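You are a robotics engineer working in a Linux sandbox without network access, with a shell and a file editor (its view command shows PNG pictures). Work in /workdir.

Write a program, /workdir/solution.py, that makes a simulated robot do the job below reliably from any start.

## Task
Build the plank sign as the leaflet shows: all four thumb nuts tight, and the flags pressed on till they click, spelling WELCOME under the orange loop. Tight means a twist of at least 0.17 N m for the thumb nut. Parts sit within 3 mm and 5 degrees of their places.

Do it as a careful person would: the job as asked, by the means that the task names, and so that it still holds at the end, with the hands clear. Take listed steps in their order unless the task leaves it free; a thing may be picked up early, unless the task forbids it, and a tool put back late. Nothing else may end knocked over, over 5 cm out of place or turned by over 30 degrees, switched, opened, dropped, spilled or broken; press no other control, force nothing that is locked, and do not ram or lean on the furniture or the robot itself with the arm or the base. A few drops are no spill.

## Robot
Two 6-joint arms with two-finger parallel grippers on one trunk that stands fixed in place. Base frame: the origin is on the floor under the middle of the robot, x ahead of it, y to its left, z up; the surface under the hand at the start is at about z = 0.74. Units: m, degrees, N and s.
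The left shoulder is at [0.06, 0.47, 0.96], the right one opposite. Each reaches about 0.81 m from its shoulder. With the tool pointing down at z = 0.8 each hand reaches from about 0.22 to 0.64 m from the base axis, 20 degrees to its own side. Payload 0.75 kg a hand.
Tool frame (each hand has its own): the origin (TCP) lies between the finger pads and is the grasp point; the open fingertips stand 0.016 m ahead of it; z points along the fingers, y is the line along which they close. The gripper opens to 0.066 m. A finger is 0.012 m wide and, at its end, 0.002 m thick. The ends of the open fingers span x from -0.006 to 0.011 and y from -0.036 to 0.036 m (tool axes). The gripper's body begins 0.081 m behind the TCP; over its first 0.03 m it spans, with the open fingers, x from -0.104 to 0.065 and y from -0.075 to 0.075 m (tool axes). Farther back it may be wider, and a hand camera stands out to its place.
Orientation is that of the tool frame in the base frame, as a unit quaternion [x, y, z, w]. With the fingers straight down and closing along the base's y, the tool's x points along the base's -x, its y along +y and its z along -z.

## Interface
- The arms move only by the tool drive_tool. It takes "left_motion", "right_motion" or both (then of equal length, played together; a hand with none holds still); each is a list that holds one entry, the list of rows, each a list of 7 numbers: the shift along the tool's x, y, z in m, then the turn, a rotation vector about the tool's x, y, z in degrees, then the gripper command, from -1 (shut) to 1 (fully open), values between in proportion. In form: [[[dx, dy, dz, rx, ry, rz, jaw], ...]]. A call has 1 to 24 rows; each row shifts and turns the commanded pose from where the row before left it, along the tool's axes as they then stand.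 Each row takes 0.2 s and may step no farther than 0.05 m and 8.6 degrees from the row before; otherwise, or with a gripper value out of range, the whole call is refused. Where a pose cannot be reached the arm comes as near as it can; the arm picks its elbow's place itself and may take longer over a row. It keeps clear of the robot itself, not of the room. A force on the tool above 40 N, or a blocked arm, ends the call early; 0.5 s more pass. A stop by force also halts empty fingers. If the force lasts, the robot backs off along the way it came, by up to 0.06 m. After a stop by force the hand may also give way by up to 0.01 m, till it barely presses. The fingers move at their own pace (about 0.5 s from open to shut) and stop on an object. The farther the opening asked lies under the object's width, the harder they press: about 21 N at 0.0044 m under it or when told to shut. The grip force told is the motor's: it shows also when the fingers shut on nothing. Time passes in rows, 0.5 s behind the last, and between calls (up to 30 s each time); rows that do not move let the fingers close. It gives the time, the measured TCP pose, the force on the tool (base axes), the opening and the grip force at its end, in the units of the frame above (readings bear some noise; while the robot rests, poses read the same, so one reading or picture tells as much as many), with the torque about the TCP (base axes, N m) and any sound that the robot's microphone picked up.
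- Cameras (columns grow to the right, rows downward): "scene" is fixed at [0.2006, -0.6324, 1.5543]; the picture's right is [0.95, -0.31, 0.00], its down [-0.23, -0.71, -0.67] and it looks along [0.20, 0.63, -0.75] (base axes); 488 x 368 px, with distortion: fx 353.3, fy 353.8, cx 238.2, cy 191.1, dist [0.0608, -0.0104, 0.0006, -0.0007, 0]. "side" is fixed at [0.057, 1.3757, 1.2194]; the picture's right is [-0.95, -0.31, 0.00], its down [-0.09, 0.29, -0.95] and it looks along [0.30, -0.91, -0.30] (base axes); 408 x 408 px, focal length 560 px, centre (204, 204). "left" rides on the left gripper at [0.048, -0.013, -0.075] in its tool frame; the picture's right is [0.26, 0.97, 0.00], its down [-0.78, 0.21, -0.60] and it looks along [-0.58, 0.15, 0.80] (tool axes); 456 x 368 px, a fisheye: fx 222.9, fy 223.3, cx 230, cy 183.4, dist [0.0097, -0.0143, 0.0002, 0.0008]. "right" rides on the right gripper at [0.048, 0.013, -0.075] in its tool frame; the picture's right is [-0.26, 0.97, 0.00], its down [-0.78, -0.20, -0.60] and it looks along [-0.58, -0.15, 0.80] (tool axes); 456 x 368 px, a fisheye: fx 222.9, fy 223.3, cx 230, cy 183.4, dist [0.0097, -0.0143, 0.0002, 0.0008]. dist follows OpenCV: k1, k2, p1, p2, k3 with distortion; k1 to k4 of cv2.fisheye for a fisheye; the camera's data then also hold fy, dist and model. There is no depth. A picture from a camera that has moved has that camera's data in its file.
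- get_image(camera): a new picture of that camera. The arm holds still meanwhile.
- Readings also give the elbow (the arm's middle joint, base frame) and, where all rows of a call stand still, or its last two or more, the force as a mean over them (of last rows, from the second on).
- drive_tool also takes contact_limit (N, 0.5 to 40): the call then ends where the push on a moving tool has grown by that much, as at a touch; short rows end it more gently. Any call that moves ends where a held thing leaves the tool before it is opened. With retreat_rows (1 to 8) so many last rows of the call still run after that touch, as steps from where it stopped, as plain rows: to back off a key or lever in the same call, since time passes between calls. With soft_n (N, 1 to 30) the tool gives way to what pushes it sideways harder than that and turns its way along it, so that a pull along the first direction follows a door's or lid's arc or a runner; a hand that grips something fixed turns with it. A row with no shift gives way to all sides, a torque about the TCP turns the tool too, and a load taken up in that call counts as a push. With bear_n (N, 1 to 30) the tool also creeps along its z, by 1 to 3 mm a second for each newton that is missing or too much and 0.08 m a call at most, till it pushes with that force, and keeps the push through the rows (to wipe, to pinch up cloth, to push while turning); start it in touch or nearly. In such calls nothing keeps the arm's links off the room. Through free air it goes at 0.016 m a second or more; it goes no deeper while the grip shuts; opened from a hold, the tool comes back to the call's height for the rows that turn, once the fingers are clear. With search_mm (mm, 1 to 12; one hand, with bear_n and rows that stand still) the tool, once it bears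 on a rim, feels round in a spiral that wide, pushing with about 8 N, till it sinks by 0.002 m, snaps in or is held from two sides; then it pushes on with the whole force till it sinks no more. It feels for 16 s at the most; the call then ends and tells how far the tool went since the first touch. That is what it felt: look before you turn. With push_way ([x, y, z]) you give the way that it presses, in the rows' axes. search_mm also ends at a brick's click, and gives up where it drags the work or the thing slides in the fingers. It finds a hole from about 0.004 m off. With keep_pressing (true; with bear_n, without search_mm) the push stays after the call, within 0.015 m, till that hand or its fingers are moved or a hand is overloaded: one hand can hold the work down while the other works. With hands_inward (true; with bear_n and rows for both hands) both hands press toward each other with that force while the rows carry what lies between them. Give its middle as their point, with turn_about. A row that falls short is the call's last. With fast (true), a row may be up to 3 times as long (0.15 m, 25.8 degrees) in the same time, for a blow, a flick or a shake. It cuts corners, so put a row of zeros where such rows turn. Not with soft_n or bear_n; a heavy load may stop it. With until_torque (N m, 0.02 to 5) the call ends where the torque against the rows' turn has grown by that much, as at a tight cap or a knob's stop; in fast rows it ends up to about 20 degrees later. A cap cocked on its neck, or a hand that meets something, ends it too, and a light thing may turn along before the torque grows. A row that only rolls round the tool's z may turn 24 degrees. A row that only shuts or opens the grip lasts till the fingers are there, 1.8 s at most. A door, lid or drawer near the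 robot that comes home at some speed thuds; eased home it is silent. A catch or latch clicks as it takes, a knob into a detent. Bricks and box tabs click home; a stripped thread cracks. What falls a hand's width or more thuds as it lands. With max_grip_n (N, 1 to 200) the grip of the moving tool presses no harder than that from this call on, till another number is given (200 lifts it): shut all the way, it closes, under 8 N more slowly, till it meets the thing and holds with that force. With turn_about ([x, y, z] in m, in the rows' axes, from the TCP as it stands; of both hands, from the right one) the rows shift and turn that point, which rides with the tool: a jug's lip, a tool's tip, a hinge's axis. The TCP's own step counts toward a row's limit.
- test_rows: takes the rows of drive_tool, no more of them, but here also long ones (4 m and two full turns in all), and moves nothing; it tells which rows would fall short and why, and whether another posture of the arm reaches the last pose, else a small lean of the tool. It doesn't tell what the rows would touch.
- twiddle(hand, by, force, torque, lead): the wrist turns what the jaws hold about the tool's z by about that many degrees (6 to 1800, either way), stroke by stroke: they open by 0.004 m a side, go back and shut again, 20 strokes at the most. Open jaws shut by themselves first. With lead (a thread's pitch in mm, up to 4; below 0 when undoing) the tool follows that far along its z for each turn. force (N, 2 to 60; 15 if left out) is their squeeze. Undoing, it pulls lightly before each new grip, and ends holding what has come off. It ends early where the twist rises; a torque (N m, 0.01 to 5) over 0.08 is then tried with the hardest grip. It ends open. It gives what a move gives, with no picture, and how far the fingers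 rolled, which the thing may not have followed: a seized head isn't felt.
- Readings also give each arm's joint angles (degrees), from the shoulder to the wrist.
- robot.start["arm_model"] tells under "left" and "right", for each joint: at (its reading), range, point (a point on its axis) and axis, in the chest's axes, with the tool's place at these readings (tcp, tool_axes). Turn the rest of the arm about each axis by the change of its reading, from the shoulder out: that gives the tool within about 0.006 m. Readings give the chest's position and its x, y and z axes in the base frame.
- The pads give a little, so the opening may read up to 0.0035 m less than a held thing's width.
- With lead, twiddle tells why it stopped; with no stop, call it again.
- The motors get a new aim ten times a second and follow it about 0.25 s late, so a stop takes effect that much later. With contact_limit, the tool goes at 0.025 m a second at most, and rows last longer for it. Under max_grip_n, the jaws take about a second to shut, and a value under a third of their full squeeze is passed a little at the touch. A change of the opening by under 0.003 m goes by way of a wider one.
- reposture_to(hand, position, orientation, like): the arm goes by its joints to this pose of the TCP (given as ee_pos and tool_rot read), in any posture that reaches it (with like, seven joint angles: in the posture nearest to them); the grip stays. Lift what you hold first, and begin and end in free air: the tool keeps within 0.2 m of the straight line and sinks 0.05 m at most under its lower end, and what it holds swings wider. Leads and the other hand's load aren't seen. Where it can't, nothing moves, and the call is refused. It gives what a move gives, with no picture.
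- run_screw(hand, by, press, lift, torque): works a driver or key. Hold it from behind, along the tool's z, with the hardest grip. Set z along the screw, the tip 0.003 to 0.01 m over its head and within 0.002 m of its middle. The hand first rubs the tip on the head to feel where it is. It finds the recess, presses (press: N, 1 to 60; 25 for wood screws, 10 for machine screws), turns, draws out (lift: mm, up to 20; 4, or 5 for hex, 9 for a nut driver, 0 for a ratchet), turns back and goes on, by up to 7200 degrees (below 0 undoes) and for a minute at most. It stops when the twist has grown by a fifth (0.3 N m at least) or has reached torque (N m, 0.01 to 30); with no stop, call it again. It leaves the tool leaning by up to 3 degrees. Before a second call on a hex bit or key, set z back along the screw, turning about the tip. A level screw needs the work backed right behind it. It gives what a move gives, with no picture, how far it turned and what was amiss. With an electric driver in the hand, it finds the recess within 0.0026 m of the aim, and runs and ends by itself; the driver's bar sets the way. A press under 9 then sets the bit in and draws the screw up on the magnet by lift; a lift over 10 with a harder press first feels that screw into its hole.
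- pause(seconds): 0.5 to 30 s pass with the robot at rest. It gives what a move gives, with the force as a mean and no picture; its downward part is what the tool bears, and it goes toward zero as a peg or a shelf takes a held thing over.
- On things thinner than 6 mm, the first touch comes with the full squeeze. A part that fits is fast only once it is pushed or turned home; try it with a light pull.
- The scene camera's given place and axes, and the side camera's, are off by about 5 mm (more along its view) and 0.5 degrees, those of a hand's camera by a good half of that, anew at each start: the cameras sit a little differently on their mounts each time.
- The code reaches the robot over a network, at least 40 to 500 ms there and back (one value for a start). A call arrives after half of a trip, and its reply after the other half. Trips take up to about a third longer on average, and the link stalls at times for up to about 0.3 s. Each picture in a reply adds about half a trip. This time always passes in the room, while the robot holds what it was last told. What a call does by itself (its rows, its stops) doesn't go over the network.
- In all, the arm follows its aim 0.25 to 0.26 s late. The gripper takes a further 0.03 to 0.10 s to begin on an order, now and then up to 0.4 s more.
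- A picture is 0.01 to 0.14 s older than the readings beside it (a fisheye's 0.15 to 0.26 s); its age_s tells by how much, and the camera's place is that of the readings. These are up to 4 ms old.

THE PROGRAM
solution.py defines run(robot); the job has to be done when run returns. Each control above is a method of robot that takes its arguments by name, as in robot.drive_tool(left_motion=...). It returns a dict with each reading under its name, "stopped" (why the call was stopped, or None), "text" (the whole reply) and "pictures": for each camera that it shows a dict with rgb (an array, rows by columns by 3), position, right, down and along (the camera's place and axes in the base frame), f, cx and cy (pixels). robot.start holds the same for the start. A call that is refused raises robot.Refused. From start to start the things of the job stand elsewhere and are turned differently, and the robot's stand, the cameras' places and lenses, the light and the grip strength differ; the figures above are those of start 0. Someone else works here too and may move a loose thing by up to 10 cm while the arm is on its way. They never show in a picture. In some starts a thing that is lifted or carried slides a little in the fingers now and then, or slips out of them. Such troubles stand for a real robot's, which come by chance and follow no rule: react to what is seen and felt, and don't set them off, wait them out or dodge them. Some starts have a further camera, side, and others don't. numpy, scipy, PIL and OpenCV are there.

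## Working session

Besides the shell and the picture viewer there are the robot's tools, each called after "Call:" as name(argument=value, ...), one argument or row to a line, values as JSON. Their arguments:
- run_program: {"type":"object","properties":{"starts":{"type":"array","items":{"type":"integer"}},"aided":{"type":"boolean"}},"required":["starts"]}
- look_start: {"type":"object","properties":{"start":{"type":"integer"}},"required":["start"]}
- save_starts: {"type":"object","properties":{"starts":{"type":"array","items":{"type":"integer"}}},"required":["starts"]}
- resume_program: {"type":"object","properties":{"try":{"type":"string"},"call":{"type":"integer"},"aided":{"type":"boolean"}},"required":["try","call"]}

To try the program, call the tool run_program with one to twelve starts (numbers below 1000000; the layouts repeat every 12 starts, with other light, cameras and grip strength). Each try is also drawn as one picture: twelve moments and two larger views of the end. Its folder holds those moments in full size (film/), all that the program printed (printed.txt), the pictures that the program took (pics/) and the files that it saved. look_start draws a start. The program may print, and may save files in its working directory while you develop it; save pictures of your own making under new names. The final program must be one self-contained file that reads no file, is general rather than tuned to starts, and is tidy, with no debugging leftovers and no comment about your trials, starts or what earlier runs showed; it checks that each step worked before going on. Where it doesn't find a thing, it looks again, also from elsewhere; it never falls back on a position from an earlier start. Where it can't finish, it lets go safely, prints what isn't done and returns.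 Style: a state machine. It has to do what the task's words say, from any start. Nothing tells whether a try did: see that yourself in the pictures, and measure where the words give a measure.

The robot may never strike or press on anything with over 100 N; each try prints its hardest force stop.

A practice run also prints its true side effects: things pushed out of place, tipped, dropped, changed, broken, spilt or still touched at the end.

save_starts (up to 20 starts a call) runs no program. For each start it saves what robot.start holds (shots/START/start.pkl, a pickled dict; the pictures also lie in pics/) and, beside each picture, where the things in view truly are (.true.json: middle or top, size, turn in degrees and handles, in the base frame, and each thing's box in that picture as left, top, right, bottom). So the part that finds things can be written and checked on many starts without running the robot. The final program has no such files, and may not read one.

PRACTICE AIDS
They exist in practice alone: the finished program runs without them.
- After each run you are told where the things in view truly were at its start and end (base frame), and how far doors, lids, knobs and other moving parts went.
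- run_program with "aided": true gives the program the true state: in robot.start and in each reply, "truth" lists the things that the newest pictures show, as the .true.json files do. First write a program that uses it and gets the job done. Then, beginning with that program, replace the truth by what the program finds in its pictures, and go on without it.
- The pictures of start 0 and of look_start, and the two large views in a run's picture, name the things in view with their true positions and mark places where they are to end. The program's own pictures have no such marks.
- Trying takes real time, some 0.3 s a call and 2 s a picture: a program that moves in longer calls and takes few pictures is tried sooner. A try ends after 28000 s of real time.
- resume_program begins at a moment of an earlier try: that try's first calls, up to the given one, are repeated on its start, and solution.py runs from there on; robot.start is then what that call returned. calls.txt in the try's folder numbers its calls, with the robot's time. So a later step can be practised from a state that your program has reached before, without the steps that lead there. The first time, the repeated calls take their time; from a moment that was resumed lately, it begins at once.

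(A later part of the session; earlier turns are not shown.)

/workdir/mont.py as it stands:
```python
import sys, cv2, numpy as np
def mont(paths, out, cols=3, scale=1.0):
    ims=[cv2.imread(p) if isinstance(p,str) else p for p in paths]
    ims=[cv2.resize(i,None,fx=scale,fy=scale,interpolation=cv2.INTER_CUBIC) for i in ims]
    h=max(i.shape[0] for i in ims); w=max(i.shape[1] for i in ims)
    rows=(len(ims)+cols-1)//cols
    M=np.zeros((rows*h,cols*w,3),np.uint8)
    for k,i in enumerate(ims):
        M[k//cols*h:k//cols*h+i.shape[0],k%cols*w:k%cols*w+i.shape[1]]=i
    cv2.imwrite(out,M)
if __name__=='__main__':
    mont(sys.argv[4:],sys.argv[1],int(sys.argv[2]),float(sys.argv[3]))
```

```bash
cd /workdir && cat src/fit.py src/arm.py
```

```text
OUTLINE, FOOT, CREASE, IN_HOLE, ON_POST = range(5)


def shifted(T, twist):
    return pose(rotation(twist[3:]) @ T[:3, :3], T[:3, 3] + twist[:3])


def difference(T, base):
    return np.r_[T[:3, 3] - base[:3, 3], rotvec(T[:3, :3] @ base[:3, :3].T)]


def tint(rgb):
    """Colour apart from brightness: red against green, and blue against green."""
    level = np.log(np.maximum(rgb, 0) + 10)
    return np.stack([level[..., 0] - level[..., 1], level[..., 2] - level[..., 1]], -1)


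def lift(xy, z=0.0):
    xy = np.asarray(xy, float)
    return np.concatenate([xy, np.broadcast_to(z, xy.shape[:-1])[..., None]], -1)


def edge_points(shape, eye, focal, holes=True):
    """Points on the edges that are seen from the eye: place, tangent, a point just inside, kind, blur in pixels."""
    rows = []

    def add(P, tangent, inward, kind, doubt=0.0):
        rows.append(np.c_[P, np.broadcast_to(tangent, P.shape), P + 0.2 * MM * inward, np.full(len(P), kind),
                          np.broadcast_to(doubt, len(P))])

    def pixels(P, step, tangent):
        ray = P - eye
        across = np.cross(ray, tangent)
        return focal * np.abs(across @ step) / np.linalg.norm(across, axis=1) / np.linalg.norm(ray, axis=1)

    for a, side, length, normal in zip(shape.outline, shape.sides, shape.lengths, lift(shape.normals)):
        count = max(1, int(length / (3 * MM)))
        P = lift(a + side * ((np.arange(count) + 0.5) / count)[:, None])
        tangent = lift(side / length)
        if (eye - P[0]) @ normal < 0:
            add(P, tangent, -normal, OUTLINE)
            continue
        wall = pixels(P, UP * shape.height, tangent)
        wide = wall > 3.5
        add(P[wide], tangent, -normal, CREASE)
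        add(P[wide] - UP * shape.height, tangent, UP, FOOT, 0.3)
        add(P[~wide] - UP * shape.height * 0.6, tangent, -normal, OUTLINE, wall[~wide] * 0.6)
    around = lift(ring(1.0, 12))
    for centre in shape.holes if holes else ():
        add(lift(centre) + around * shape.hole_radius, np.cross(UP, around), around, IN_HOLE)
    for x, y, height, tip in shape.posts:
        away = unit([x - eye[0], y - eye[1], 0])
        heights = np.arange(1 * MM, height - 1.9 * MM, 1.5 * MM)
        if np.hypot(x - eye[0], y - eye[1]) > 0.2 * (eye[2] - height):
            for side in (np.cross(UP, away), np.cross(away, UP)):
                add(lift(np.tile([x, y], (len(heights), 1)), heights) + side * POST, UP, -side, ON_POST)
        far, near = around[around @ away > 0.3], around[around @ away < -0.3]
        add([x, y, height] + far * tip, np.cross(UP, far), -far, ON_POST, 0.3)
        add([x, y, 0] + near * POST, np.cross(UP, near), -near, ON_POST, 0.3)
    rows = np.vstack(rows)
    return rows[:, :3], rows[:, 3:6], rows[:, 6:9], rows[:, 9].astype(int), rows[:, 10]


def find_edges(view, X, tangents, inner, reach, masked=True):
    """Looks across each expected edge; gives its strongest steps with the colours on both sides."""
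    at = view.project(X)
    along = view.project(X + 0.2 * MM * tangents) - at
    spacing = np.linalg.norm(along, axis=1) * 15
    along /= np.linalg.norm(along, axis=1)[:, None] + 1e-12
    normal = np.c_[along[:, 1], -along[:, 0]]
    normal *= np.where(((view.project(inner) - at) * normal).sum(1) > 0, -1, 1)[:, None]
    steps = np.arange(-reach - 2.5, reach + 2.6, 0.5)
    line = at[:, None] + steps[:, None] * normal[:, None]
    colour = sum(sample(view.rgb, line + k * along[:, None], cv2.INTER_CUBIC) for k in (-1.2, 0, 1.2)) / 3
    clear = (sample(view.clear, line)[:, 5:-5] > 0.99) | (not masked)
    level = np.sqrt(np.maximum(colour, 0) + 10)
    narrow = level[:, 7:-3] - level[:, 3:-7]
    strength = np.linalg.norm(narrow, axis=2)
    soft = np.minimum(np.linalg.norm(level[:, 10:] - level[:, 7:-3], axis=2),
                      np.linalg.norm(level[:, 3:-7] - level[:, :-10], axis=2))
    peak = np.zeros_like(clear)
    peak[:, 1:-1] = (strength[:, 1:-1] > strength[:, :-2]) & (strength[:, 1:-1] >= strength[:, 2:])
    sharp = np.maximum(strength - 0.8 * soft, 0) * (peak & clear)
    best = np.argsort(-sharp, 1)[:, :4].clip(1, strength.shape[1] - 2)
    row = np.arange(len(X))[:, None]
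    a, b, c = (strength[row, best + k] for k in (-1, 0, 1))
    offset = steps[5:-5][best] + 0.25 * np.clip((a - c) / (a - 2 * b + c - 1e-9), -2, 2)
    return dict(at=at, normal=normal, offset=offset, strength=sharp[row, best], spacing=spacing,
                inside=colour[row, best + 1], outside=colour[row, best + 9])


class Edges:
    """The edges of one thing in one picture."""

    def __init__(self, view, thing, others, reach):
        self.view, self.thing, self.count = view, thing, 0
        frame = inv(view.T) @ thing.seen_in(view)
        eye = inv(frame)[:3, 3]
        if eye[2] < 0.01:
            return
        P, tangent, inner, kind, doubt = edge_points(thing.shape, eye, view.f[0], not thing.mounted)
        X = apply(frame, P)
        keep = (X[:, 2] > 0.02) & (sample(view.clear, view.project(X)) > 0.99)
        for other in others:
            if other is not thing and keep.any() and not (other.name == 'hand' and other.parent is view.arm):
                into = inv(other.seen_in(view)) @ view.T
                keep &= ~other.shape.hides(into[:3, 3], apply(into, X), 1.5 * MM)
        self.count = int(keep.sum())
        if not self.count:
            return
        self.P, self.kind, self.doubt = P[keep], kind[keep], doubt[keep]
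        found = find_edges(view, X[keep], tangent[keep] @ frame[:3, :3].T, apply(frame, inner[keep]), reach)
        self.normal = found['normal']
        self.place = (found['at'] * self.normal).sum(1)[:, None] + found['offset']
        self.share = np.where(self.kind < IN_HOLE, np.minimum(1, found['spacing'] / 4), 0.7)
        self.merit = self.judge(found, frame)
        self.noise = view.grain / (found['strength'] + 1e-3)

    def judge(self, found, frame):
        view, thing = self.view, self.thing
        inside, outside = tint(found['inside']), tint(found['outside'])
        merit = np.minimum(found['strength'] / (3 * view.grain), 1) ** 2 * np.sqrt(found['strength'])
        face = view.project(apply(frame, self.P[self.kind <= CREASE] * [0.8, 0.6, 0]))
        face = face[sample(view.clear, face) > 0.99] if len(face) else face
        brighter = found['inside'].sum(2) > found['outside'].sum(2)
        if thing.shape is BOARD:
            greyer = (inside - outside) @ [-0.6, 0.8]
            gates = [1, 1.05 - brighter, 0.05 + brighter, 1, np.clip(0.3 + greyer * 6, 0.05, 1)]
            return merit * np.choose(self.kind[:, None], gates)
        if len(face) > 3:
            own = np.median(tint(sample(view.rgb, face)), axis=0)
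            spread = 0.12 + 0.3 * np.linalg.norm(own)
            like_in, like_out = (np.exp(-0.5 * ((side - own) ** 2).sum(2) / spread ** 2) for side in (inside, outside))
            outline = 0.03 + like_in * (1.05 - like_out)
            gates = [outline, outline, 0.03 + 0.5 * like_in * like_out, like_in * brighter, like_out * brighter]
            merit = merit * np.choose(self.kind[:, None], gates)
        return merit

    def equations(self, slack):
        """Weighted distances to the best edges, and how they change with a shift and a turn about the origin."""
        view = self.view
        world = apply(self.thing.seen_in(view), self.P)
        X = apply(inv(view.T), world)
        at = (view.project(X) * self.normal).sum(1)
        slope = np.stack([(view.project(X + 1e-5 * axis) * self.normal).sum(1) - at for axis in view.T[:3, :3]], 1) / 1e-5
        miss = at[:, None] - self.place
        variance = 0.16 + self.doubt[:, None] ** 2 + np.minimum(self.noise, 3) ** 2
        near = 1 / (1 + miss ** 2 / (slack ** 2 + 2 * variance))
        vote = self.merit * near ** 2
        row, best = np.arange(len(at)), vote.argmax(1)
        trust = vote[row, best] / (vote.sum(1) + 0.02) * near[row, best] ** 2
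        self.miss = miss[row, best]
        self.hit = (np.abs(self.miss) < 1.2 + self.doubt) & (self.merit[row, best] > 0.08)
        weight = np.sqrt(self.share * trust / (variance[row, best] + 0.1 * slack ** 2))
        return self.miss * weight, slope * weight[:, None], world


def adjust(views, things, reaches, others=(), shared=None):
    """Moves the things, and a little the cameras, till the modelled edges lie on those in the pictures.

    shared maps an arm to the spread of the unknowns that all of its pictures have in common (see View.lever).
    """
    shared = shared or {}
    slots, size = {}, 0
    for key, width in [(t, 6) for t in things] + [(v, 6) for v in views] + [(a, len(s)) for a, s in shared.items()]:
        slots[key] = slice(size, size + width)
        size += width
    common = {arm: np.zeros(len(spread)) for arm, spread in shared.items()}
    own = {view: np.zeros(6) for view in views}
    for view in views:
        view.correct(np.zeros(6))
    for reach in reaches:
        groups = [Edges(view, thing, list(things) + list(others), reach) for view in views for thing in things]
        groups = [group for group in groups if group.count]
        for slack in np.geomspace(0.7 * reach, max(0.2 * reach, 0.5), 4):
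            H, g = np.zeros((size, size)), np.zeros(size)

            def add(where, J, r):
                H[np.ix_(where, where)] += J.T @ J
                g[where] += J.T @ r

            index = np.arange(size)
            for thing in things:
                add(index[slots[thing]], *thing.expectation())
            for view in views:
                add(index[slots[view]], np.diag(1 / view.spread), own[view] / view.spread)
            for arm, spread in shared.items():
                add(index[slots[arm]], np.diag(1 / spread), common[arm] / spread)
            for group in groups:
                r, slope, world = group.equations(slack)
                view, thing, blocks = group.view, group.thing, []
                while thing in slots:
                    frame = thing.base_in(view)[:3, :3]
                    arm = world - thing.seen_in(view)[:3, 3]
                    blocks.append((thing, np.c_[slope @ frame, np.cross(arm, slope) @ frame]))
                    thing = thing.parent
                if view.arm is None or thing is not view.arm:
                    J = -np.c_[slope, np.cross(world - view.tool[:3, 3], slope)]
                    blocks += [(view, J)] + ([(view.arm, J @ view.lever)] if view.arm in shared else [])
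                add(np.concatenate([index[slots[key]] for key, _ in blocks]), np.hstack([J for _, J in blocks]), r)
            step = -np.linalg.solve(H, g)
            for thing in things:
                thing.local = shifted(thing.local, step[slots[thing]])
            for arm in shared:
                common[arm] += step[slots[arm]]
            for view in views:
                own[view] += step[slots[view]]
                view.correct(own[view] + (view.lever @ common[view.arm] if view.arm in shared else 0))
    covariance = np.linalg.inv(H)
    for thing in things:
        mine = [group for group in groups if group.thing is thing]
        thing.support = sum(group.share.sum() for group in mine)
        thing.match = sum((group.share * group.hit).sum() for group in mine) / max(thing.support, 1e-6)
        thing.error = np.sqrt(np.diag(covariance)[slots[thing]])
    for view in views:
        view.groups = [group for group in groups if group.view is view]
        view.error = np.sqrt(np.diag(covariance)[slots[view]])
    return common


class Thing:
    """A part of the sign. Its pose is kept in the frame of its parent: the table (None), the board or a hand."""

    def __init__(self, name, shape, local=None):
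        self.name, self.shape = name, shape
        self.parent, self.mounted = None, False
        self.local = self.expected = local
        self.spread = np.array([20 * MM, 20 * MM, 0.3 * MM, 0.1 * DEG, 0.1 * DEG, 20 * DEG])
        self.support = self.match = 0.0

    def base_in(self, view):
        return np.eye(4) if self.parent is None else self.parent.seen_in(view)

    def seen_in(self, view):
        return self.base_in(view) @ self.local

    @property
    def T(self):
        return self.seen_in(None)

    def expect(self, local, *spread):
        self.local, self.expected = local.copy(), local.copy()
        self.spread = np.array(spread) * [MM, MM, MM, DEG, DEG, DEG]

    def expectation(self):
        return np.diag(1 / self.spread), difference(self.local, self.expected) / self.spread


FINGER_EDGES = np.array([[(9.34, 2.67, 15), (16.33, 15.58, -18)], [(8, 0, 16.12), (-2.5, 0, 15.16)],
                         [(-0.5, 0, 15), (-11.74, 3.02, -17)]]) * MM


def mount_shift(views):
    """How far a hand's camera sits from its given place, from the outlines of the open fingers in its pictures."""
    share = np.linspace(0.15, 0.85, 10)[:, None, None]
    ends = FINGER_EDGES + [0, views[0].width / 2, 0]
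    points = (ends[:, 0] * (1 - share) + ends[:, 1] * share).reshape(-1, 3)
    tangents = np.tile([unit(b - a) for a, b in ends], (len(share), 1))
    inner = points + 0.005 * ([3 * MM, 4 * MM + views[0].width / 2, 0] - points)
    points, tangents, inner = (np.vstack([a, a * [1, -1, 1]]) for a in (points, tangents, inner))
    mount, shift = views[0].arm.nominal_mount, np.zeros(3)
    for reach in (22, 14, 8, 4, 3):
        frame = inv(pose(None, shift) @ mount)
        X, slopes, misses = apply(frame, points), [], []
        for view in views:
            found = find_edges(view, X, tangents @ frame[:3, :3].T, apply(frame, inner), reach, masked=False)
            dark = found['inside'].sum(2)
            merit = found['strength'] * (found['inside'].max(2) < 80) * (found['outside'].sum(2) > 2 * dark)
            row, best = np.arange(len(X)), merit.argmax(1)
            slope = np.stack([((view.project(X - 1e-5 * axis) - found['at']) * found['normal']).sum(1) / 1e-5
                              for axis in frame[:3, :3].T], 1)
            good = merit[row, best] > 1
            slopes.append(slope[good])
            misses.append(found['offset'][row, best][good])
        slope, miss, step = np.vstack(slopes), np.concatenate(misses), np.zeros(3)
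        for slack in np.geomspace(reach, 0.5, 6):
            weighted = slope / (1 + ((miss - slope @ step) / slack) ** 2)[:, None] ** 2
            step = np.linalg.solve(weighted.T @ slope + np.eye(3) * 1e5, weighted.T @ miss)
        shift += step
    return shift
FRICTION = np.radians([0.07, 0.78, 0.33, 0.06, 0.1, 0.04])
TRIM = 0.5 * DEG
LOOSE = np.array([1.5 * MM] * 3 + [0.5 * DEG] * 3)
WRIST, OPENING, TIP = 0.2, 66 * MM, 16 * MM
REACH = 0.575
FLIP = down((0, 0, 0))
HAND_BODIES = [(Shape(box(34, 76), 0.040), 0.004, -0.024), (Shape(box(56, 124), 0.056), 0.0, -0.080),
               (Shape(box(190, 150), 0.080), -0.03, -0.155)]


class Trouble(Exception):
    """A step did not go as it should."""


class Arm:
    """One arm. Poses are those that the tool truly has, as far as the calibration knows."""

    def __init__(self, robot, side):
        self.robot, self.side = robot, side
        self.outward = 1 if side == 'left' else -1
        self.chain = Chain(robot.start['arm_model'][side], np.array(robot.start['chest position']))
        self.shoulder = self.chain.point[1]
        self.nominal_mount = inv(self.chain.home) @ View(robot.start['pictures'][side]).T
        self.mount = self.nominal_mount.copy()
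        self.errors = np.zeros(12)
        self.jaw, self.held, self.parent = 1.0, None, None
        self.bodies = [Thing('hand', shape, pose(FLIP[:3, :3], (x, 0, z))) for shape, x, z in HAND_BODIES]
        for body in self.bodies:
            body.parent = self
        self.read(robot.start)
        self.halted()

    def read(self, reply):
        self.reply = reply
        self.reading = pose(Rot.from_quat(reply[self.side + '_tool_rot']).as_matrix(), reply[self.side + '_ee_pos'])
        rough = np.radians(np.array(reply[self.side + '_joint angles'])[self.chain.used])
        self.joints = self.exact_joints(self.reading, rough)
        self.width = reply[self.side + '_width']
        self.force = np.array(reply[self.side + '_contact_force'])

    def exact_joints(self, reading, rough):
        joints = self.chain.inverse(reading, rough)
        return rough if joints is None or np.abs(joints - rough).max() > 3 * DEG else joints

    def halted(self):
        self.command, self.lead = self.joints.copy(), np.zeros(6)
        self.resume()

    def resume(self, trimmed=False):
        """Takes the present place as the beginning of the next move; trimmed, the aim keeps its offset from it."""
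        self.goal = self.joints.copy()
        self.trim = np.clip(self.command - self.joints - self.lead, -TRIM, TRIM) * trimmed

    def forward(self, joints):
        """The true pose at these joint readings, and how it changes with the twelve calibration errors."""
        T, J = self.chain.forward(joints + self.errors[:6])
        lever = np.c_[J, np.eye(6)[:, :3], np.r_[T[:3, :3], np.zeros((3, 3))]]
        T[:3, 3] += lever[:3, 6:] @ self.errors[6:]
        return T, lever

    def inverse(self, T, seed):
        flange = pose(T[:3, :3], T[:3, 3] - self.errors[6:9] - T[:3, :3] @ self.errors[9:])
        joints = self.chain.inverse(flange, seed + self.errors[:6])
        return None if joints is None else joints - self.errors[:6]

    @property
    def tool(self):
        return self.forward(self.joints)[0]

    @property
    def target(self):
        return self.forward(self.goal)[0]

    def seen_in(self, view):
        return view.tool if view is not None and view.arm is self else self.tool

    def stretch(self, T):
        return np.linalg.norm(T[:3, 3] - WRIST * T[:3, 2] - self.shoulder)

    def posture(self, T):
        """Joint readings for a pose with the hand about upright, or None where the arm does not get there."""
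        if not 0.24 < self.stretch(T) < REACH + 0.008:
            return None
        out = T[:3, 3] - WRIST * T[:3, 2] - self.shoulder
        seed = self.chain.at.copy()
        home = self.chain.home[:3, 3] - self.shoulder
        swing = np.arctan2(out[1], out[0]) - np.arctan2(home[1], home[0])
        seed[0] += swing * self.chain.axis[0, 2]
        seed[5] += wrapped(heading(T) - heading(self.chain.home) - swing) * np.sign(self.chain.axis[5, 2])
        joints = self.inverse(T, seed)
        if joints is None:
            return None
        joints[5] = wrapped(joints[5])
        room = np.minimum(joints - self.chain.range[:, 0], self.chain.range[:, 1] - joints)
        return joints if room.min() > 4 * DEG and joints[4] > 12 * DEG else None

    def line(self, T, step=0.03, start=None):
        """Joint readings along the straight way to a pose."""
        start = self.goal if start is None else start
        end = self.posture(T)
        if end is None:
            raise Trouble(f'the {self.side} hand does not reach {T[:3, 3].round(3)}')
        begin = self.forward(start)[0]
        middle = self.forward((start + end) / 2)[0]
        turn = sum(np.linalg.norm(difference(middle, other)[3:]) for other in (begin, T))
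        count = int(max(np.linalg.norm(T[:3, 3] - begin[:3, 3]) / step, turn / (6.5 * DEG))) + 1
        path = []
        for share in np.arange(1, count + 1) / count:
            between = start + share * (end - start)
            wanted = pose(self.forward(between)[0][:3, :3], begin[:3, 3] + share * (T[:3, 3] - begin[:3, 3]))
            joints = self.inverse(wanted, between) if self.stretch(wanted) < REACH + 0.012 else None
            path.append(between if joints is None else joints)
        return path

    def rows_to(self, joints, lead):
        command = joints + lead + self.trim
        step = inv(self.chain.forward(self.command)[0]) @ self.chain.forward(command)[0]
        turn = rotvec(step[:3, :3])
        parts = int(max(np.linalg.norm(step[:3, 3]) / 0.049, np.linalg.norm(turn) / (8.5 * DEG))) + 1
        self.goal, self.lead, self.command = joints, lead, command
        return [[*map(float, rotation(-turn * k / parts) @ step[:3, 3] / parts), *map(float, np.degrees(turn) / parts),
                 self.jaw] for k in range(parts)]

    def still(self, count):
        return [[0.0] * 6 + [self.jaw]] * count

    def follow(self, path, **options):
        """Drives through joint readings; each joint's aim leads it by what its friction holds back."""
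        rows = []
        for joints in path:
            self.trim = self.trim * np.exp(-np.abs(joints - self.goal) / (5 * DEG))
            rows += self.rows_to(joints, np.clip(self.lead + 8 * (joints - self.goal), -FRICTION, FRICTION))
        rows += self.still(2)
        return all(self.drive(rows[first:first + 24], **options) for first in range(0, len(rows), 24))

    def drive(self, rows, **options):
        """Sends rows; tells whether they all ran."""
        reply = self.robot.drive_tool(**{self.side + '_motion': [rows]}, **options)
        self.read(reply)
        if reply['stopped'] or 'out of reach' in reply['text']:
            self.halted()
            return False
        return True

    def move(self, T, step=0.03, **options):
        return self.follow(self.line(T, step), **options)

    def shift(self, by, step=0.03, **options):
        return self.move(pose(None, by) @ self.target, step, **options)

    def nudge(self, twist, leeway):
        """A small correction from where the tool stands, by the joints that give it with the least turning."""
        self.resume(True)
        before, J = self.joints, self.forward(self.joints)[1][:, :6] / leeway[:, None]
        change = np.zeros(6)
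        for _ in range(3):
            cost = np.where(change * self.lead < 0, 4.0, 1.0) / (0.6 * DEG) ** 2
            change = np.linalg.solve(J.T @ J + np.diag(cost), J.T @ (twist / leeway))
        moving = np.abs(change) > 0.025 * DEG
        limit = np.where(moving, np.sign(change) * FRICTION, self.lead)
        done = self.drive(self.rows_to(before + change, self.lead + 0.85 * (limit - self.lead)) + self.still(1))
        if done:
            stuck = moving & ((self.joints - before) * np.sign(change) < 0.4 * np.abs(change))
            self.lead = np.where(stuck, 0.7 * limit, limit)
            self.resume(True)
        return done

    def creep(self, T, leeway, tries=8):
        """Takes out what the arm's weight and friction leave of the way to a pose."""
        for n in range(tries):
            miss = difference(T, self.tool)
            if (np.abs(miss) < leeway * (1 + 0.15 * n)).all() or not self.nudge(miss, leeway):
                break
        self.resume(True)
        return n

    def settle(self, T, leeway=LOOSE):
        """Goes to a pose and takes out what the arm's weight and friction leave of the way."""
        if not self.move(T):
            return False
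        self.creep(T, leeway)
        return True

    def grip(self, width, **options):
        self.jaw = float(np.clip(2 * width / OPENING - 1, -1, 1))
        return self.drive(self.still(1), **options)

    def picture(self):
        view = View(self.robot.get_image(camera=self.side)['pictures'][self.side], self)
        self.joints = view.joints
        return view
```

```bash
cd /workdir && cat src/calib.py src/find.py w4.py dev.py
```

```text
CALIBRATION = np.r_[[3 * DEG] * 6, [3 * MM] * 3, [1 * MM] * 3]
WANDER = np.array([0.7 * MM] * 3 + [0.15 * DEG] * 3)


class Grid:
    """A bird's-eye raster over a part of the table; its rows run along x and its columns along y."""

    def __init__(self, low, high, cell):
        self.low, self.cell = np.array(low, float), cell
        self.size = tuple(np.ceil((np.array(high) - self.low) / cell).astype(int))
        self.places = self.low + cell * np.moveaxis(np.indices(self.size), 0, -1)

    def cells(self, places):
        return (np.asarray(places)[..., :2] - self.low) / self.cell

    def lookup(self, image, places):
        return sample(image, self.cells(places)[..., ::-1].reshape(-1, places.shape[-2], 2)).reshape(places.shape[:-1])

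    def flatten(self, view, height):
        """The picture as it lies on a level plane, and how many of its pixels fall on a square millimetre there."""
        X = apply(inv(view.T), lift(self.places, height))
        pixels, distance = view.project(X), np.linalg.norm(X, axis=2)
        detail = (view.f[0] * MM / distance) ** 2 * (view.T[2, 3] - height) / distance
        rim = np.minimum(cv2.distanceTransform((view.clear > 0).astype(np.uint8), cv2.DIST_L2, 3) / 12, 1)
        return sample(view.rgb, pixels), (detail * sample(rim, pixels) * (X[..., 2] > 0)).astype(np.float32)


def on_plane(T, rays, height):
    """Where a camera's rays meet a level plane, and how that place moves with the plane's height."""
    rays = rays @ T[:3, :3].T
    slope = rays[:, :2] / rays[:, 2:]
    return T[:2, 3] + slope * (height - T[2, 3]), slope


def common_spots(views, reach):
    """Patches that two pictures share: for each pair of pictures, their rays to these patches."""
    grid, half, level = Grid((0.2, -0.62), (0.74, 0.72), 1.5 * MM), 12, TABLE + 0.01
    flats, pairs, span = [], [], half + int(reach / grid.cell)
    for view in views:
        image, detail = grid.flatten(view, level)
        whole = cv2.erode((detail > 0.1).astype(np.uint8), np.ones((2 * half + 1,) * 2), borderValue=0)
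        image = np.sqrt(cv2.GaussianBlur(image, (0, 0), 1.0) + 10)
        flats.append((image - cv2.GaussianBlur(image, (0, 0), 8), whole))
    for view, (image, whole) in zip(views, flats):
        corners = cv2.goodFeaturesToTrack(np.linalg.norm(image, axis=2), 30, 0.02, 14, mask=whole, blockSize=9)
        corners = np.zeros((0, 2), int) if corners is None else corners[:, 0, ::-1].astype(int)
        for other, (second, usable) in zip(views, flats):
            found = []
            for row, column in corners[usable[tuple(corners.T)] > 0] if other is not view else ():
                top, left = max(row - span, 0), max(column - span, 0)
                patch = image[row - half:row + half + 1, column - half:column + half + 1]
                fit = cv2.matchTemplate(second[top:row + span + 1, left:column + span + 1], patch, cv2.TM_CCOEFF_NORMED)
                _, best, _, at = cv2.minMaxLoc(fit)
                place = top + at[1] + half, left + at[0] + half
                if best > 0.75 and usable[place] and cv2.circle(fit, at, 6, 0, -1).max() < best - 0.08:
                    found.append([(row, column), place])
            if found:
                points = lift(grid.low + grid.cell * np.array(found), level)
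                pairs.append([(v, apply(inv(v.T), points[:, k])) for k, v in enumerate((view, other))])
    return pairs


def align_pictures(arms, views):
    """A first calibration of the arms: the errors with which the overlapping pictures agree."""
    spread = np.tile(CALIBRATION, len(arms))

    def misses(scaled, pairs, doubt):
        for arm, errors in zip(arms, np.split(scaled * spread, len(arms))):
            arm.errors = errors
        for view in views:
            view.reckon()
        rows = []
        for pair in pairs:
            (a, slope_a), (b, slope_b) = (on_plane(view.T, rays, TABLE + 0.01) for view, rays in pair)
            parallax = (slope_a - slope_b) * 8 * MM / doubt
            size = np.sqrt(1 + (parallax ** 2).sum(1, keepdims=True))
            miss = (a - b) / doubt
            rows.append(miss - parallax * (miss * parallax).sum(1, keepdims=True) / (size * (size + 1)))
        return np.vstack(rows)

    scaled = np.zeros(len(spread))
    for reach, doubts in ((0.075, (30, 20, 12, 8, 5, 4, 3)), (0.025, (4, 3, 2, 2))):
        pairs = common_spots(views, reach)
        if not pairs:
            raise Trouble('the pictures of the table have nothing in common')
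        for doubt in np.array(doubts) * MM:
            miss = misses(scaled, pairs, doubt)
            J = np.stack([misses(scaled + 0.01 * e, pairs, doubt) - miss for e in np.eye(len(scaled))], -1) / 0.01
            trust = 1 / (1 + (miss ** 2).sum(1) / 3)
            J, miss = (J * trust[:, None, None]).reshape(-1, len(scaled)), (miss * trust[:, None]).ravel()
            scaled -= np.linalg.solve(J.T @ J + np.eye(len(scaled)), J.T @ miss + scaled)
        left = misses(scaled, pairs, doubt)
    return len(left), np.median(np.linalg.norm(left, axis=1))
from scipy.optimize import linear_sum_assignment

WHOLE_TABLE = (0.19, -0.66), (0.78, 0.76)
RACK_TOP = TABLE + 16 * MM
OVAL = ring(1.0, 16) * [8.5, 12] + [0, 2.5]
LOOP = ring(1.0, 24)[1:12] * [51 * MM, 39 * MM] + [0, 60 * MM]
STROKES = {'W': [(-10, 14), (-5, -9), (0, 8), (5, -9), (10, 14)], 'L': [(-7, 14), (-7, -9), (8, -9)],
           'E': [(8, 14), (-7, 14), (-7, 2.5), (6, 2.5), (-7, 2.5), (-7, -9), (8, -9)],
           'C': OVAL[2:15], 'O': np.r_[OVAL, OVAL[:1]], 'M': [(-9, -9), (-9, 14), (0, -3), (9, 14), (9, -9)]}
TINTS = {'purple plank': (0.14, 0.94), 'black plank': (-0.17, 0.33), 'green plank': (-0.47, -0.42),
         'strap': (0.38, -0.31), 'tray': (-0.2, 0.35), 'board': (0.06, -0.06),
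         'W': (0.41, -0.4), 'E': (-0.13, 0.16), 'L': (0.21, 0.99), 'C': (-0.47, -0.52), 'O': (0, -0.64), 'M': (0.42, 0.64)}


def mean_over(weights):
    return weights / weights.sum()


def gap_to_line(points, line):
    line = np.asarray(line, float)
    a, along = line[:-1], np.diff(line, axis=0)
    offset = points[..., None, :2] - a
    share = np.clip((offset * along).sum(-1) / (along ** 2).sum(-1), 0, 1)
    return np.linalg.norm(offset - share[..., None] * along, axis=-1).min(-1)


def table_tint(views):
    grid = Grid((0.27, -0.5), (0.65, 0.6), 5 * MM)
    flats = [grid.flatten(view, TABLE) for view in views]
    return np.median([np.median(tint(image[detail > 0.1]), axis=0) for image, detail in flats], axis=0)


class Mosaic:
    """What several pictures show on one level plane: tint against the table's, dark spots and edges."""

    def __init__(self, views, height):
        self.grid, self.height = Grid(*WHOLE_TABLE, 1.6 * MM), height
        layers, total = 0, 1e-9
        for view in views:
            image, detail = self.grid.flatten(view, height)
            image = cv2.GaussianBlur(image, (0, 0), 0.6)
            a, b = (cv2.Sobel(np.sqrt(image + 10), -1, *order, scale=1 / 8) for order in ((0, 1), (1, 0)))
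            strength = (a * a + b * b).sum(2) + 0.05
            light = np.log(image.mean(2) + 10)
            dark = cv2.GaussianBlur(light, (0, 0), 3) - light
            share = cv2.erode(detail, np.ones((3, 3))) ** 2
            layers = layers + share[..., None] * np.dstack([
                tint(image) - view.arm.wood, dark, (a * a - b * b).sum(2) / strength, 2 * (a * b).sum(2) / strength])
            total = total + share
        layers = (layers / total[..., None]).astype(np.float32)
        self.tint, self.dark, self.edges = layers[..., :2], layers[..., 2], (layers[..., 3], layers[..., 4])
        self.seen = total > 1e-4

    def like(self, name):
        own = np.array(TINTS[name])
        spread = 0.1 + 0.2 * np.linalg.norm(own)
        return (np.exp(-0.5 * ((self.tint - own) ** 2).sum(2) / spread ** 2) * self.seen).astype(np.float32)

    def covered(self, thing, margin=0.0):
        return thing.shape.distance(apply(inv(thing.T), lift(self.grid.places, thing.T[2, 3]))) < margin

    def scan(self, shape, span, marks, allowed, count):
        """The best places for a shape. marks gives, for points in its frame, pairs of a layer and its weights."""
        cell = self.grid.cell
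        half = int((shape.radius + 10 * MM) / cell)
        around = lift(np.moveaxis(np.indices((2 * half + 1,) * 2) - half, 0, -1) * cell)
        step = min(7 * MM / shape.radius, 8 * DEG)
        blur = np.hypot(1.3 * MM, np.linalg.norm(around, axis=2) * step / 3)
        yaws, scores = np.arange(0, span * DEG, step), []
        for yaw in yaws:
            local = around @ rotation(UP * yaw)
            gaps = local[..., :2] @ shape.normals.T - shape.offsets
            rim = mean_over(np.exp(-0.5 * (gaps.max(2) / blur) ** 2) / blur)
            way = 2 * (np.arctan2(*shape.normals.T[::-1])[gaps.argmax(2)] + yaw)
            terms = [*zip(self.edges, (rim * np.cos(way), rim * np.sin(way))), *marks(local, gaps.max(2))]
            scores.append(sum(cv2.filter2D(layer, -1, weights.astype(np.float32), borderType=cv2.BORDER_CONSTANT)
                              for layer, weights in terms))
        best, found = np.where(allowed, np.max(scores, axis=0), -1), []
        for _ in range(count):
            at = np.unravel_index(best.argmax(), best.shape)
            T = flat(*self.grid.places[at], self.height, yaws[np.argmax([score[at] for score in scores])] / DEG)
            found.append((float(best[at]), T))
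            best[shape.distance(apply(inv(T), lift(self.grid.places))) < 12 * MM] = -1
        return found

    def painted(self, name, shape, allowed, count=1):
        like = self.like(name)

        def marks(local, gap):
            return [(like, mean_over(gap < -2 * MM) - 0.7 * mean_over((gap > 3 * MM) & (gap < 9 * MM)))]

        return self.scan(shape, 360 if shape is ARROW else 180, marks, allowed, count)

    def boards(self, allowed):
        wood, red = self.like('board'), np.clip(self.tint[..., 0], -0.1, 0.3)

        def marks(local, gap):
            off = gap_to_line(local, LOOP)
            return [(wood, 0.5 * mean_over(gap < 0)),
                    (red, 3 * (mean_over(off < 2.5 * MM) - mean_over((off > 5 * MM) & (off < 10 * MM) & (gap > 0))))]

        return self.scan(BOARD, 360, marks, allowed, 1)

    def nuts(self, allowed, count):
        def marks(local, gap):
            radius = np.linalg.norm(local, axis=2)
            return [(np.minimum(self.dark, 0.15), 2 * (mean_over(radius < 2.5 * MM) - mean_over(np.abs(gap + 6 * MM) < 2 * MM)))]

        return self.scan(NUT, 1, marks, allowed, count)

    def flags(self, letters, allowed):
        """One place for each of these letters, by outline, colour and strokes."""
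        places = self.scan(FLAG, 360, lambda local, gap: [], allowed, len(letters) + 8)
        face = Grid((-13 * MM, -16 * MM), (13 * MM, 18 * MM), 1 * MM).places
        merits = []
        for letter in letters:
            ink = np.exp(-0.5 * (gap_to_line(face / MM, STROKES[letter]) / 1.8) ** 2) * (-1 if letter == 'L' else 1)
            like, row = self.like(letter), []
            for outline, T in places:
                spots = apply(T, lift(face))
                writing = max(np.corrcoef(ink.ravel(), self.grid.lookup(self.dark, spots + nudge).ravel() + 1e-9 * ink.ravel())[0, 1]
                              for nudge in lift(np.r_[ring(1.5 * MM, 6), [[0, 0]]]))
                row.append(outline + 0.7 * writing + 0.5 * np.percentile(self.grid.lookup(like, spots), 70))
            merits.append(row)
        return [(merits[row][column], places[column][1]) for row, column in zip(*linear_sum_assignment(merits, True))]
exec(open('dev.py').read())
def err(T,truth,key,sym):
    c=[(np.linalg.norm((T-t)[:2,3]),t) for n,s,t in truth if key in n]; d,t=min(c,key=lambda x:x[0])
    return f"{d/MM:.0f}/{abs(wrapped((heading(T)-heading(t))*sym)/sym/DEG) if sym else 0:.0f}"
for s in sys.argv[1:]:
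    arms,views,truth=survey_of(f'runs/021_start{s}'); t0=time.time()
    for a,e in zip(arms,pickle.load(open(f'v/cal{s}.pkl','rb'))): a.errors=e
    for v in views: v.reckon()
    for a in arms: a.wood=table_tint([v for v in views if v.arm is a])
    hi,lo=Mosaic(views,.762),Mosaic(views,.753); out=[f'{s} {time.time()-t0:.0f}s']; free=lo.seen.copy()
    def take(name,sh,T,m=.008):
        global free
        t=Thing(name,sh,T); free&=~lo.covered(t,m)
    for n,sh,k in (('purple plank',PLANK,1),('green plank',PLANK,1),('black plank',ARROW,1),('strap',STRAP,2)):
        r=hi.painted(n,sh,free,k+1); out.append(n[:2]+' '+' '.join(f'{sc:.2f}:{err(T,truth,n,1 if sh is ARROW else 2)}' for sc,T in r))
        for sc,T in r[:k]: take(n,sh,T)
    sc,T=lo.boards(free)[0]; out.append(f'bo {sc:.2f}:{err(T,truth,"board",1)}'); take('b',BOARD,T)
    sc,T=lo.painted('tray',TRAY,free)[0]; out.append(f'tray {sc:.2f}'); tray=T
    nm=dict(W='orange l',E='cream',L='purple l',C='green l',O='yellow',M='pink'); r=lo.flags('WELCOME',free)
    out.append(' '.join(f'{l}{sc:.2f}:{err(T,truth,nm[l],1)}' for l,(sc,T) in zip('WELCOME',r)))
    for sc,T in r: take('f',FLAG,T)
    out.append('nuts '+' '.join(f'{sc:.2f}:{err(T,truth,"nut",0)}' for sc,T in lo.nuts(free,6)))
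    print(' | '.join(out),f'{time.time()-t0:.0f}s',flush=True)
    im=np.dstack([np.hypot(*lo.edges)*255]*3).astype(np.uint8); cv2.polylines(im,[np.int32(lo.grid.cells(apply(tray,lift(TRAY.outline)))[:,::-1])],True,(0,0,255),1); cv2.imwrite(f'v/e{s}.png',im[::-1,::-1])
import pickle,sys,glob,time,os
for f in os.environ.get('SRC','kin shapes cam fit arm calib find').split():
    if os.path.exists(f'/workdir/src/{f}.py'): exec(compile(open(f'/workdir/src/{f}.py').read(),f'src/{f}.py','exec'))
from mont import mont
np.set_printoptions(precision=2,suppress=True,linewidth=200)
SC=np.array([MM]*3+[DEG]*3)
def draw(v,scale=2,gam=.8):
    im=np.ascontiguousarray(((v.rgb.clip(0,255)[:,:,::-1]/255)**gam*255*(0.55+0.45*v.clear[...,None])).astype(np.uint8)); im=cv2.resize(im,None,fx=scale,fy=scale,interpolation=cv2.INTER_CUBIC)
    for g in getattr(v,'groups',[]):
        u=v.project(apply(inv(v.T)@g.thing.seen_in(v),g.P))
        for p,h in zip((u+.5)*scale-.5,g.hit): cv2.circle(im,(int(p[0]*16),int(p[1]*16)),12,(255,255,0) if h else (0,0,255),-1,cv2.LINE_AA,4)
    return im
def true_poses(truth):
    out=[]
    for t in truth:
        n=t['name']; x,y,z=t['centre']; yaw=t['yaw']; top=t['foot_top_z'][1]
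        if 'board' in n: T=flat(x,y,.754,yaw)@pose(None,(0,-.0205,0)); s=BOARD
        elif 'black' in n: T=flat(x,y,z if t['tilt'] else top-.0075,yaw)@pose(None,(-.0085,0,0)); s=ARROW
        elif 'plank' in n: T=flat(x,y,top,yaw); s=PLANK
        elif 'strap' in n: T=flat(x,y,top,yaw+90); s=STRAP
        elif 'nut' in n: T=flat(x,y,top,yaw); s=NUT
        else: T=flat(x,y,top,yaw)@pose(None,(0,.003,0)); s=FLAG
        out.append((n,s,T))
    return out
class Replay:
        s.log=pickle.load(open(path,'rb')); s.start=s.log[0]['start']
    def views(s,arms):
        for i,l in enumerate(s.log[1:]):
            if l['kind']=='get_image':
                h=l['args']['camera']
                if h in arms:
                    v=View(l['reply']['pictures'][h],arms[h]); v.truth=l['reply'].get('truth'); v.index=i; yield v
            elif 'reply' in l and 'left_ee_pos' in l['reply']:
                for a in arms.values(): a.read(l['reply'])
def survey_of(folder,n=20):
    rp=Replay(folder+'/log.pkl'); arms={h:Arm(rp,h) for h in('left','right')}; views=[]
    for v in rp.views(arms):
        views.append(v)
        if len(views)==n: break
    for a in arms.values(): a.mount=pose(None,mount_shift([v for v in views if v.arm is a]))@a.nominal_mount
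    for v in views: v.reckon()
    truth={}
    for tr in [rp.start.get('truth')]+[v.truth for v in views]:
        for t in tr or []: truth[t['name'],tuple(t['centre'])]=t
    return list(arms.values()),views,true_poses(truth.values())
```

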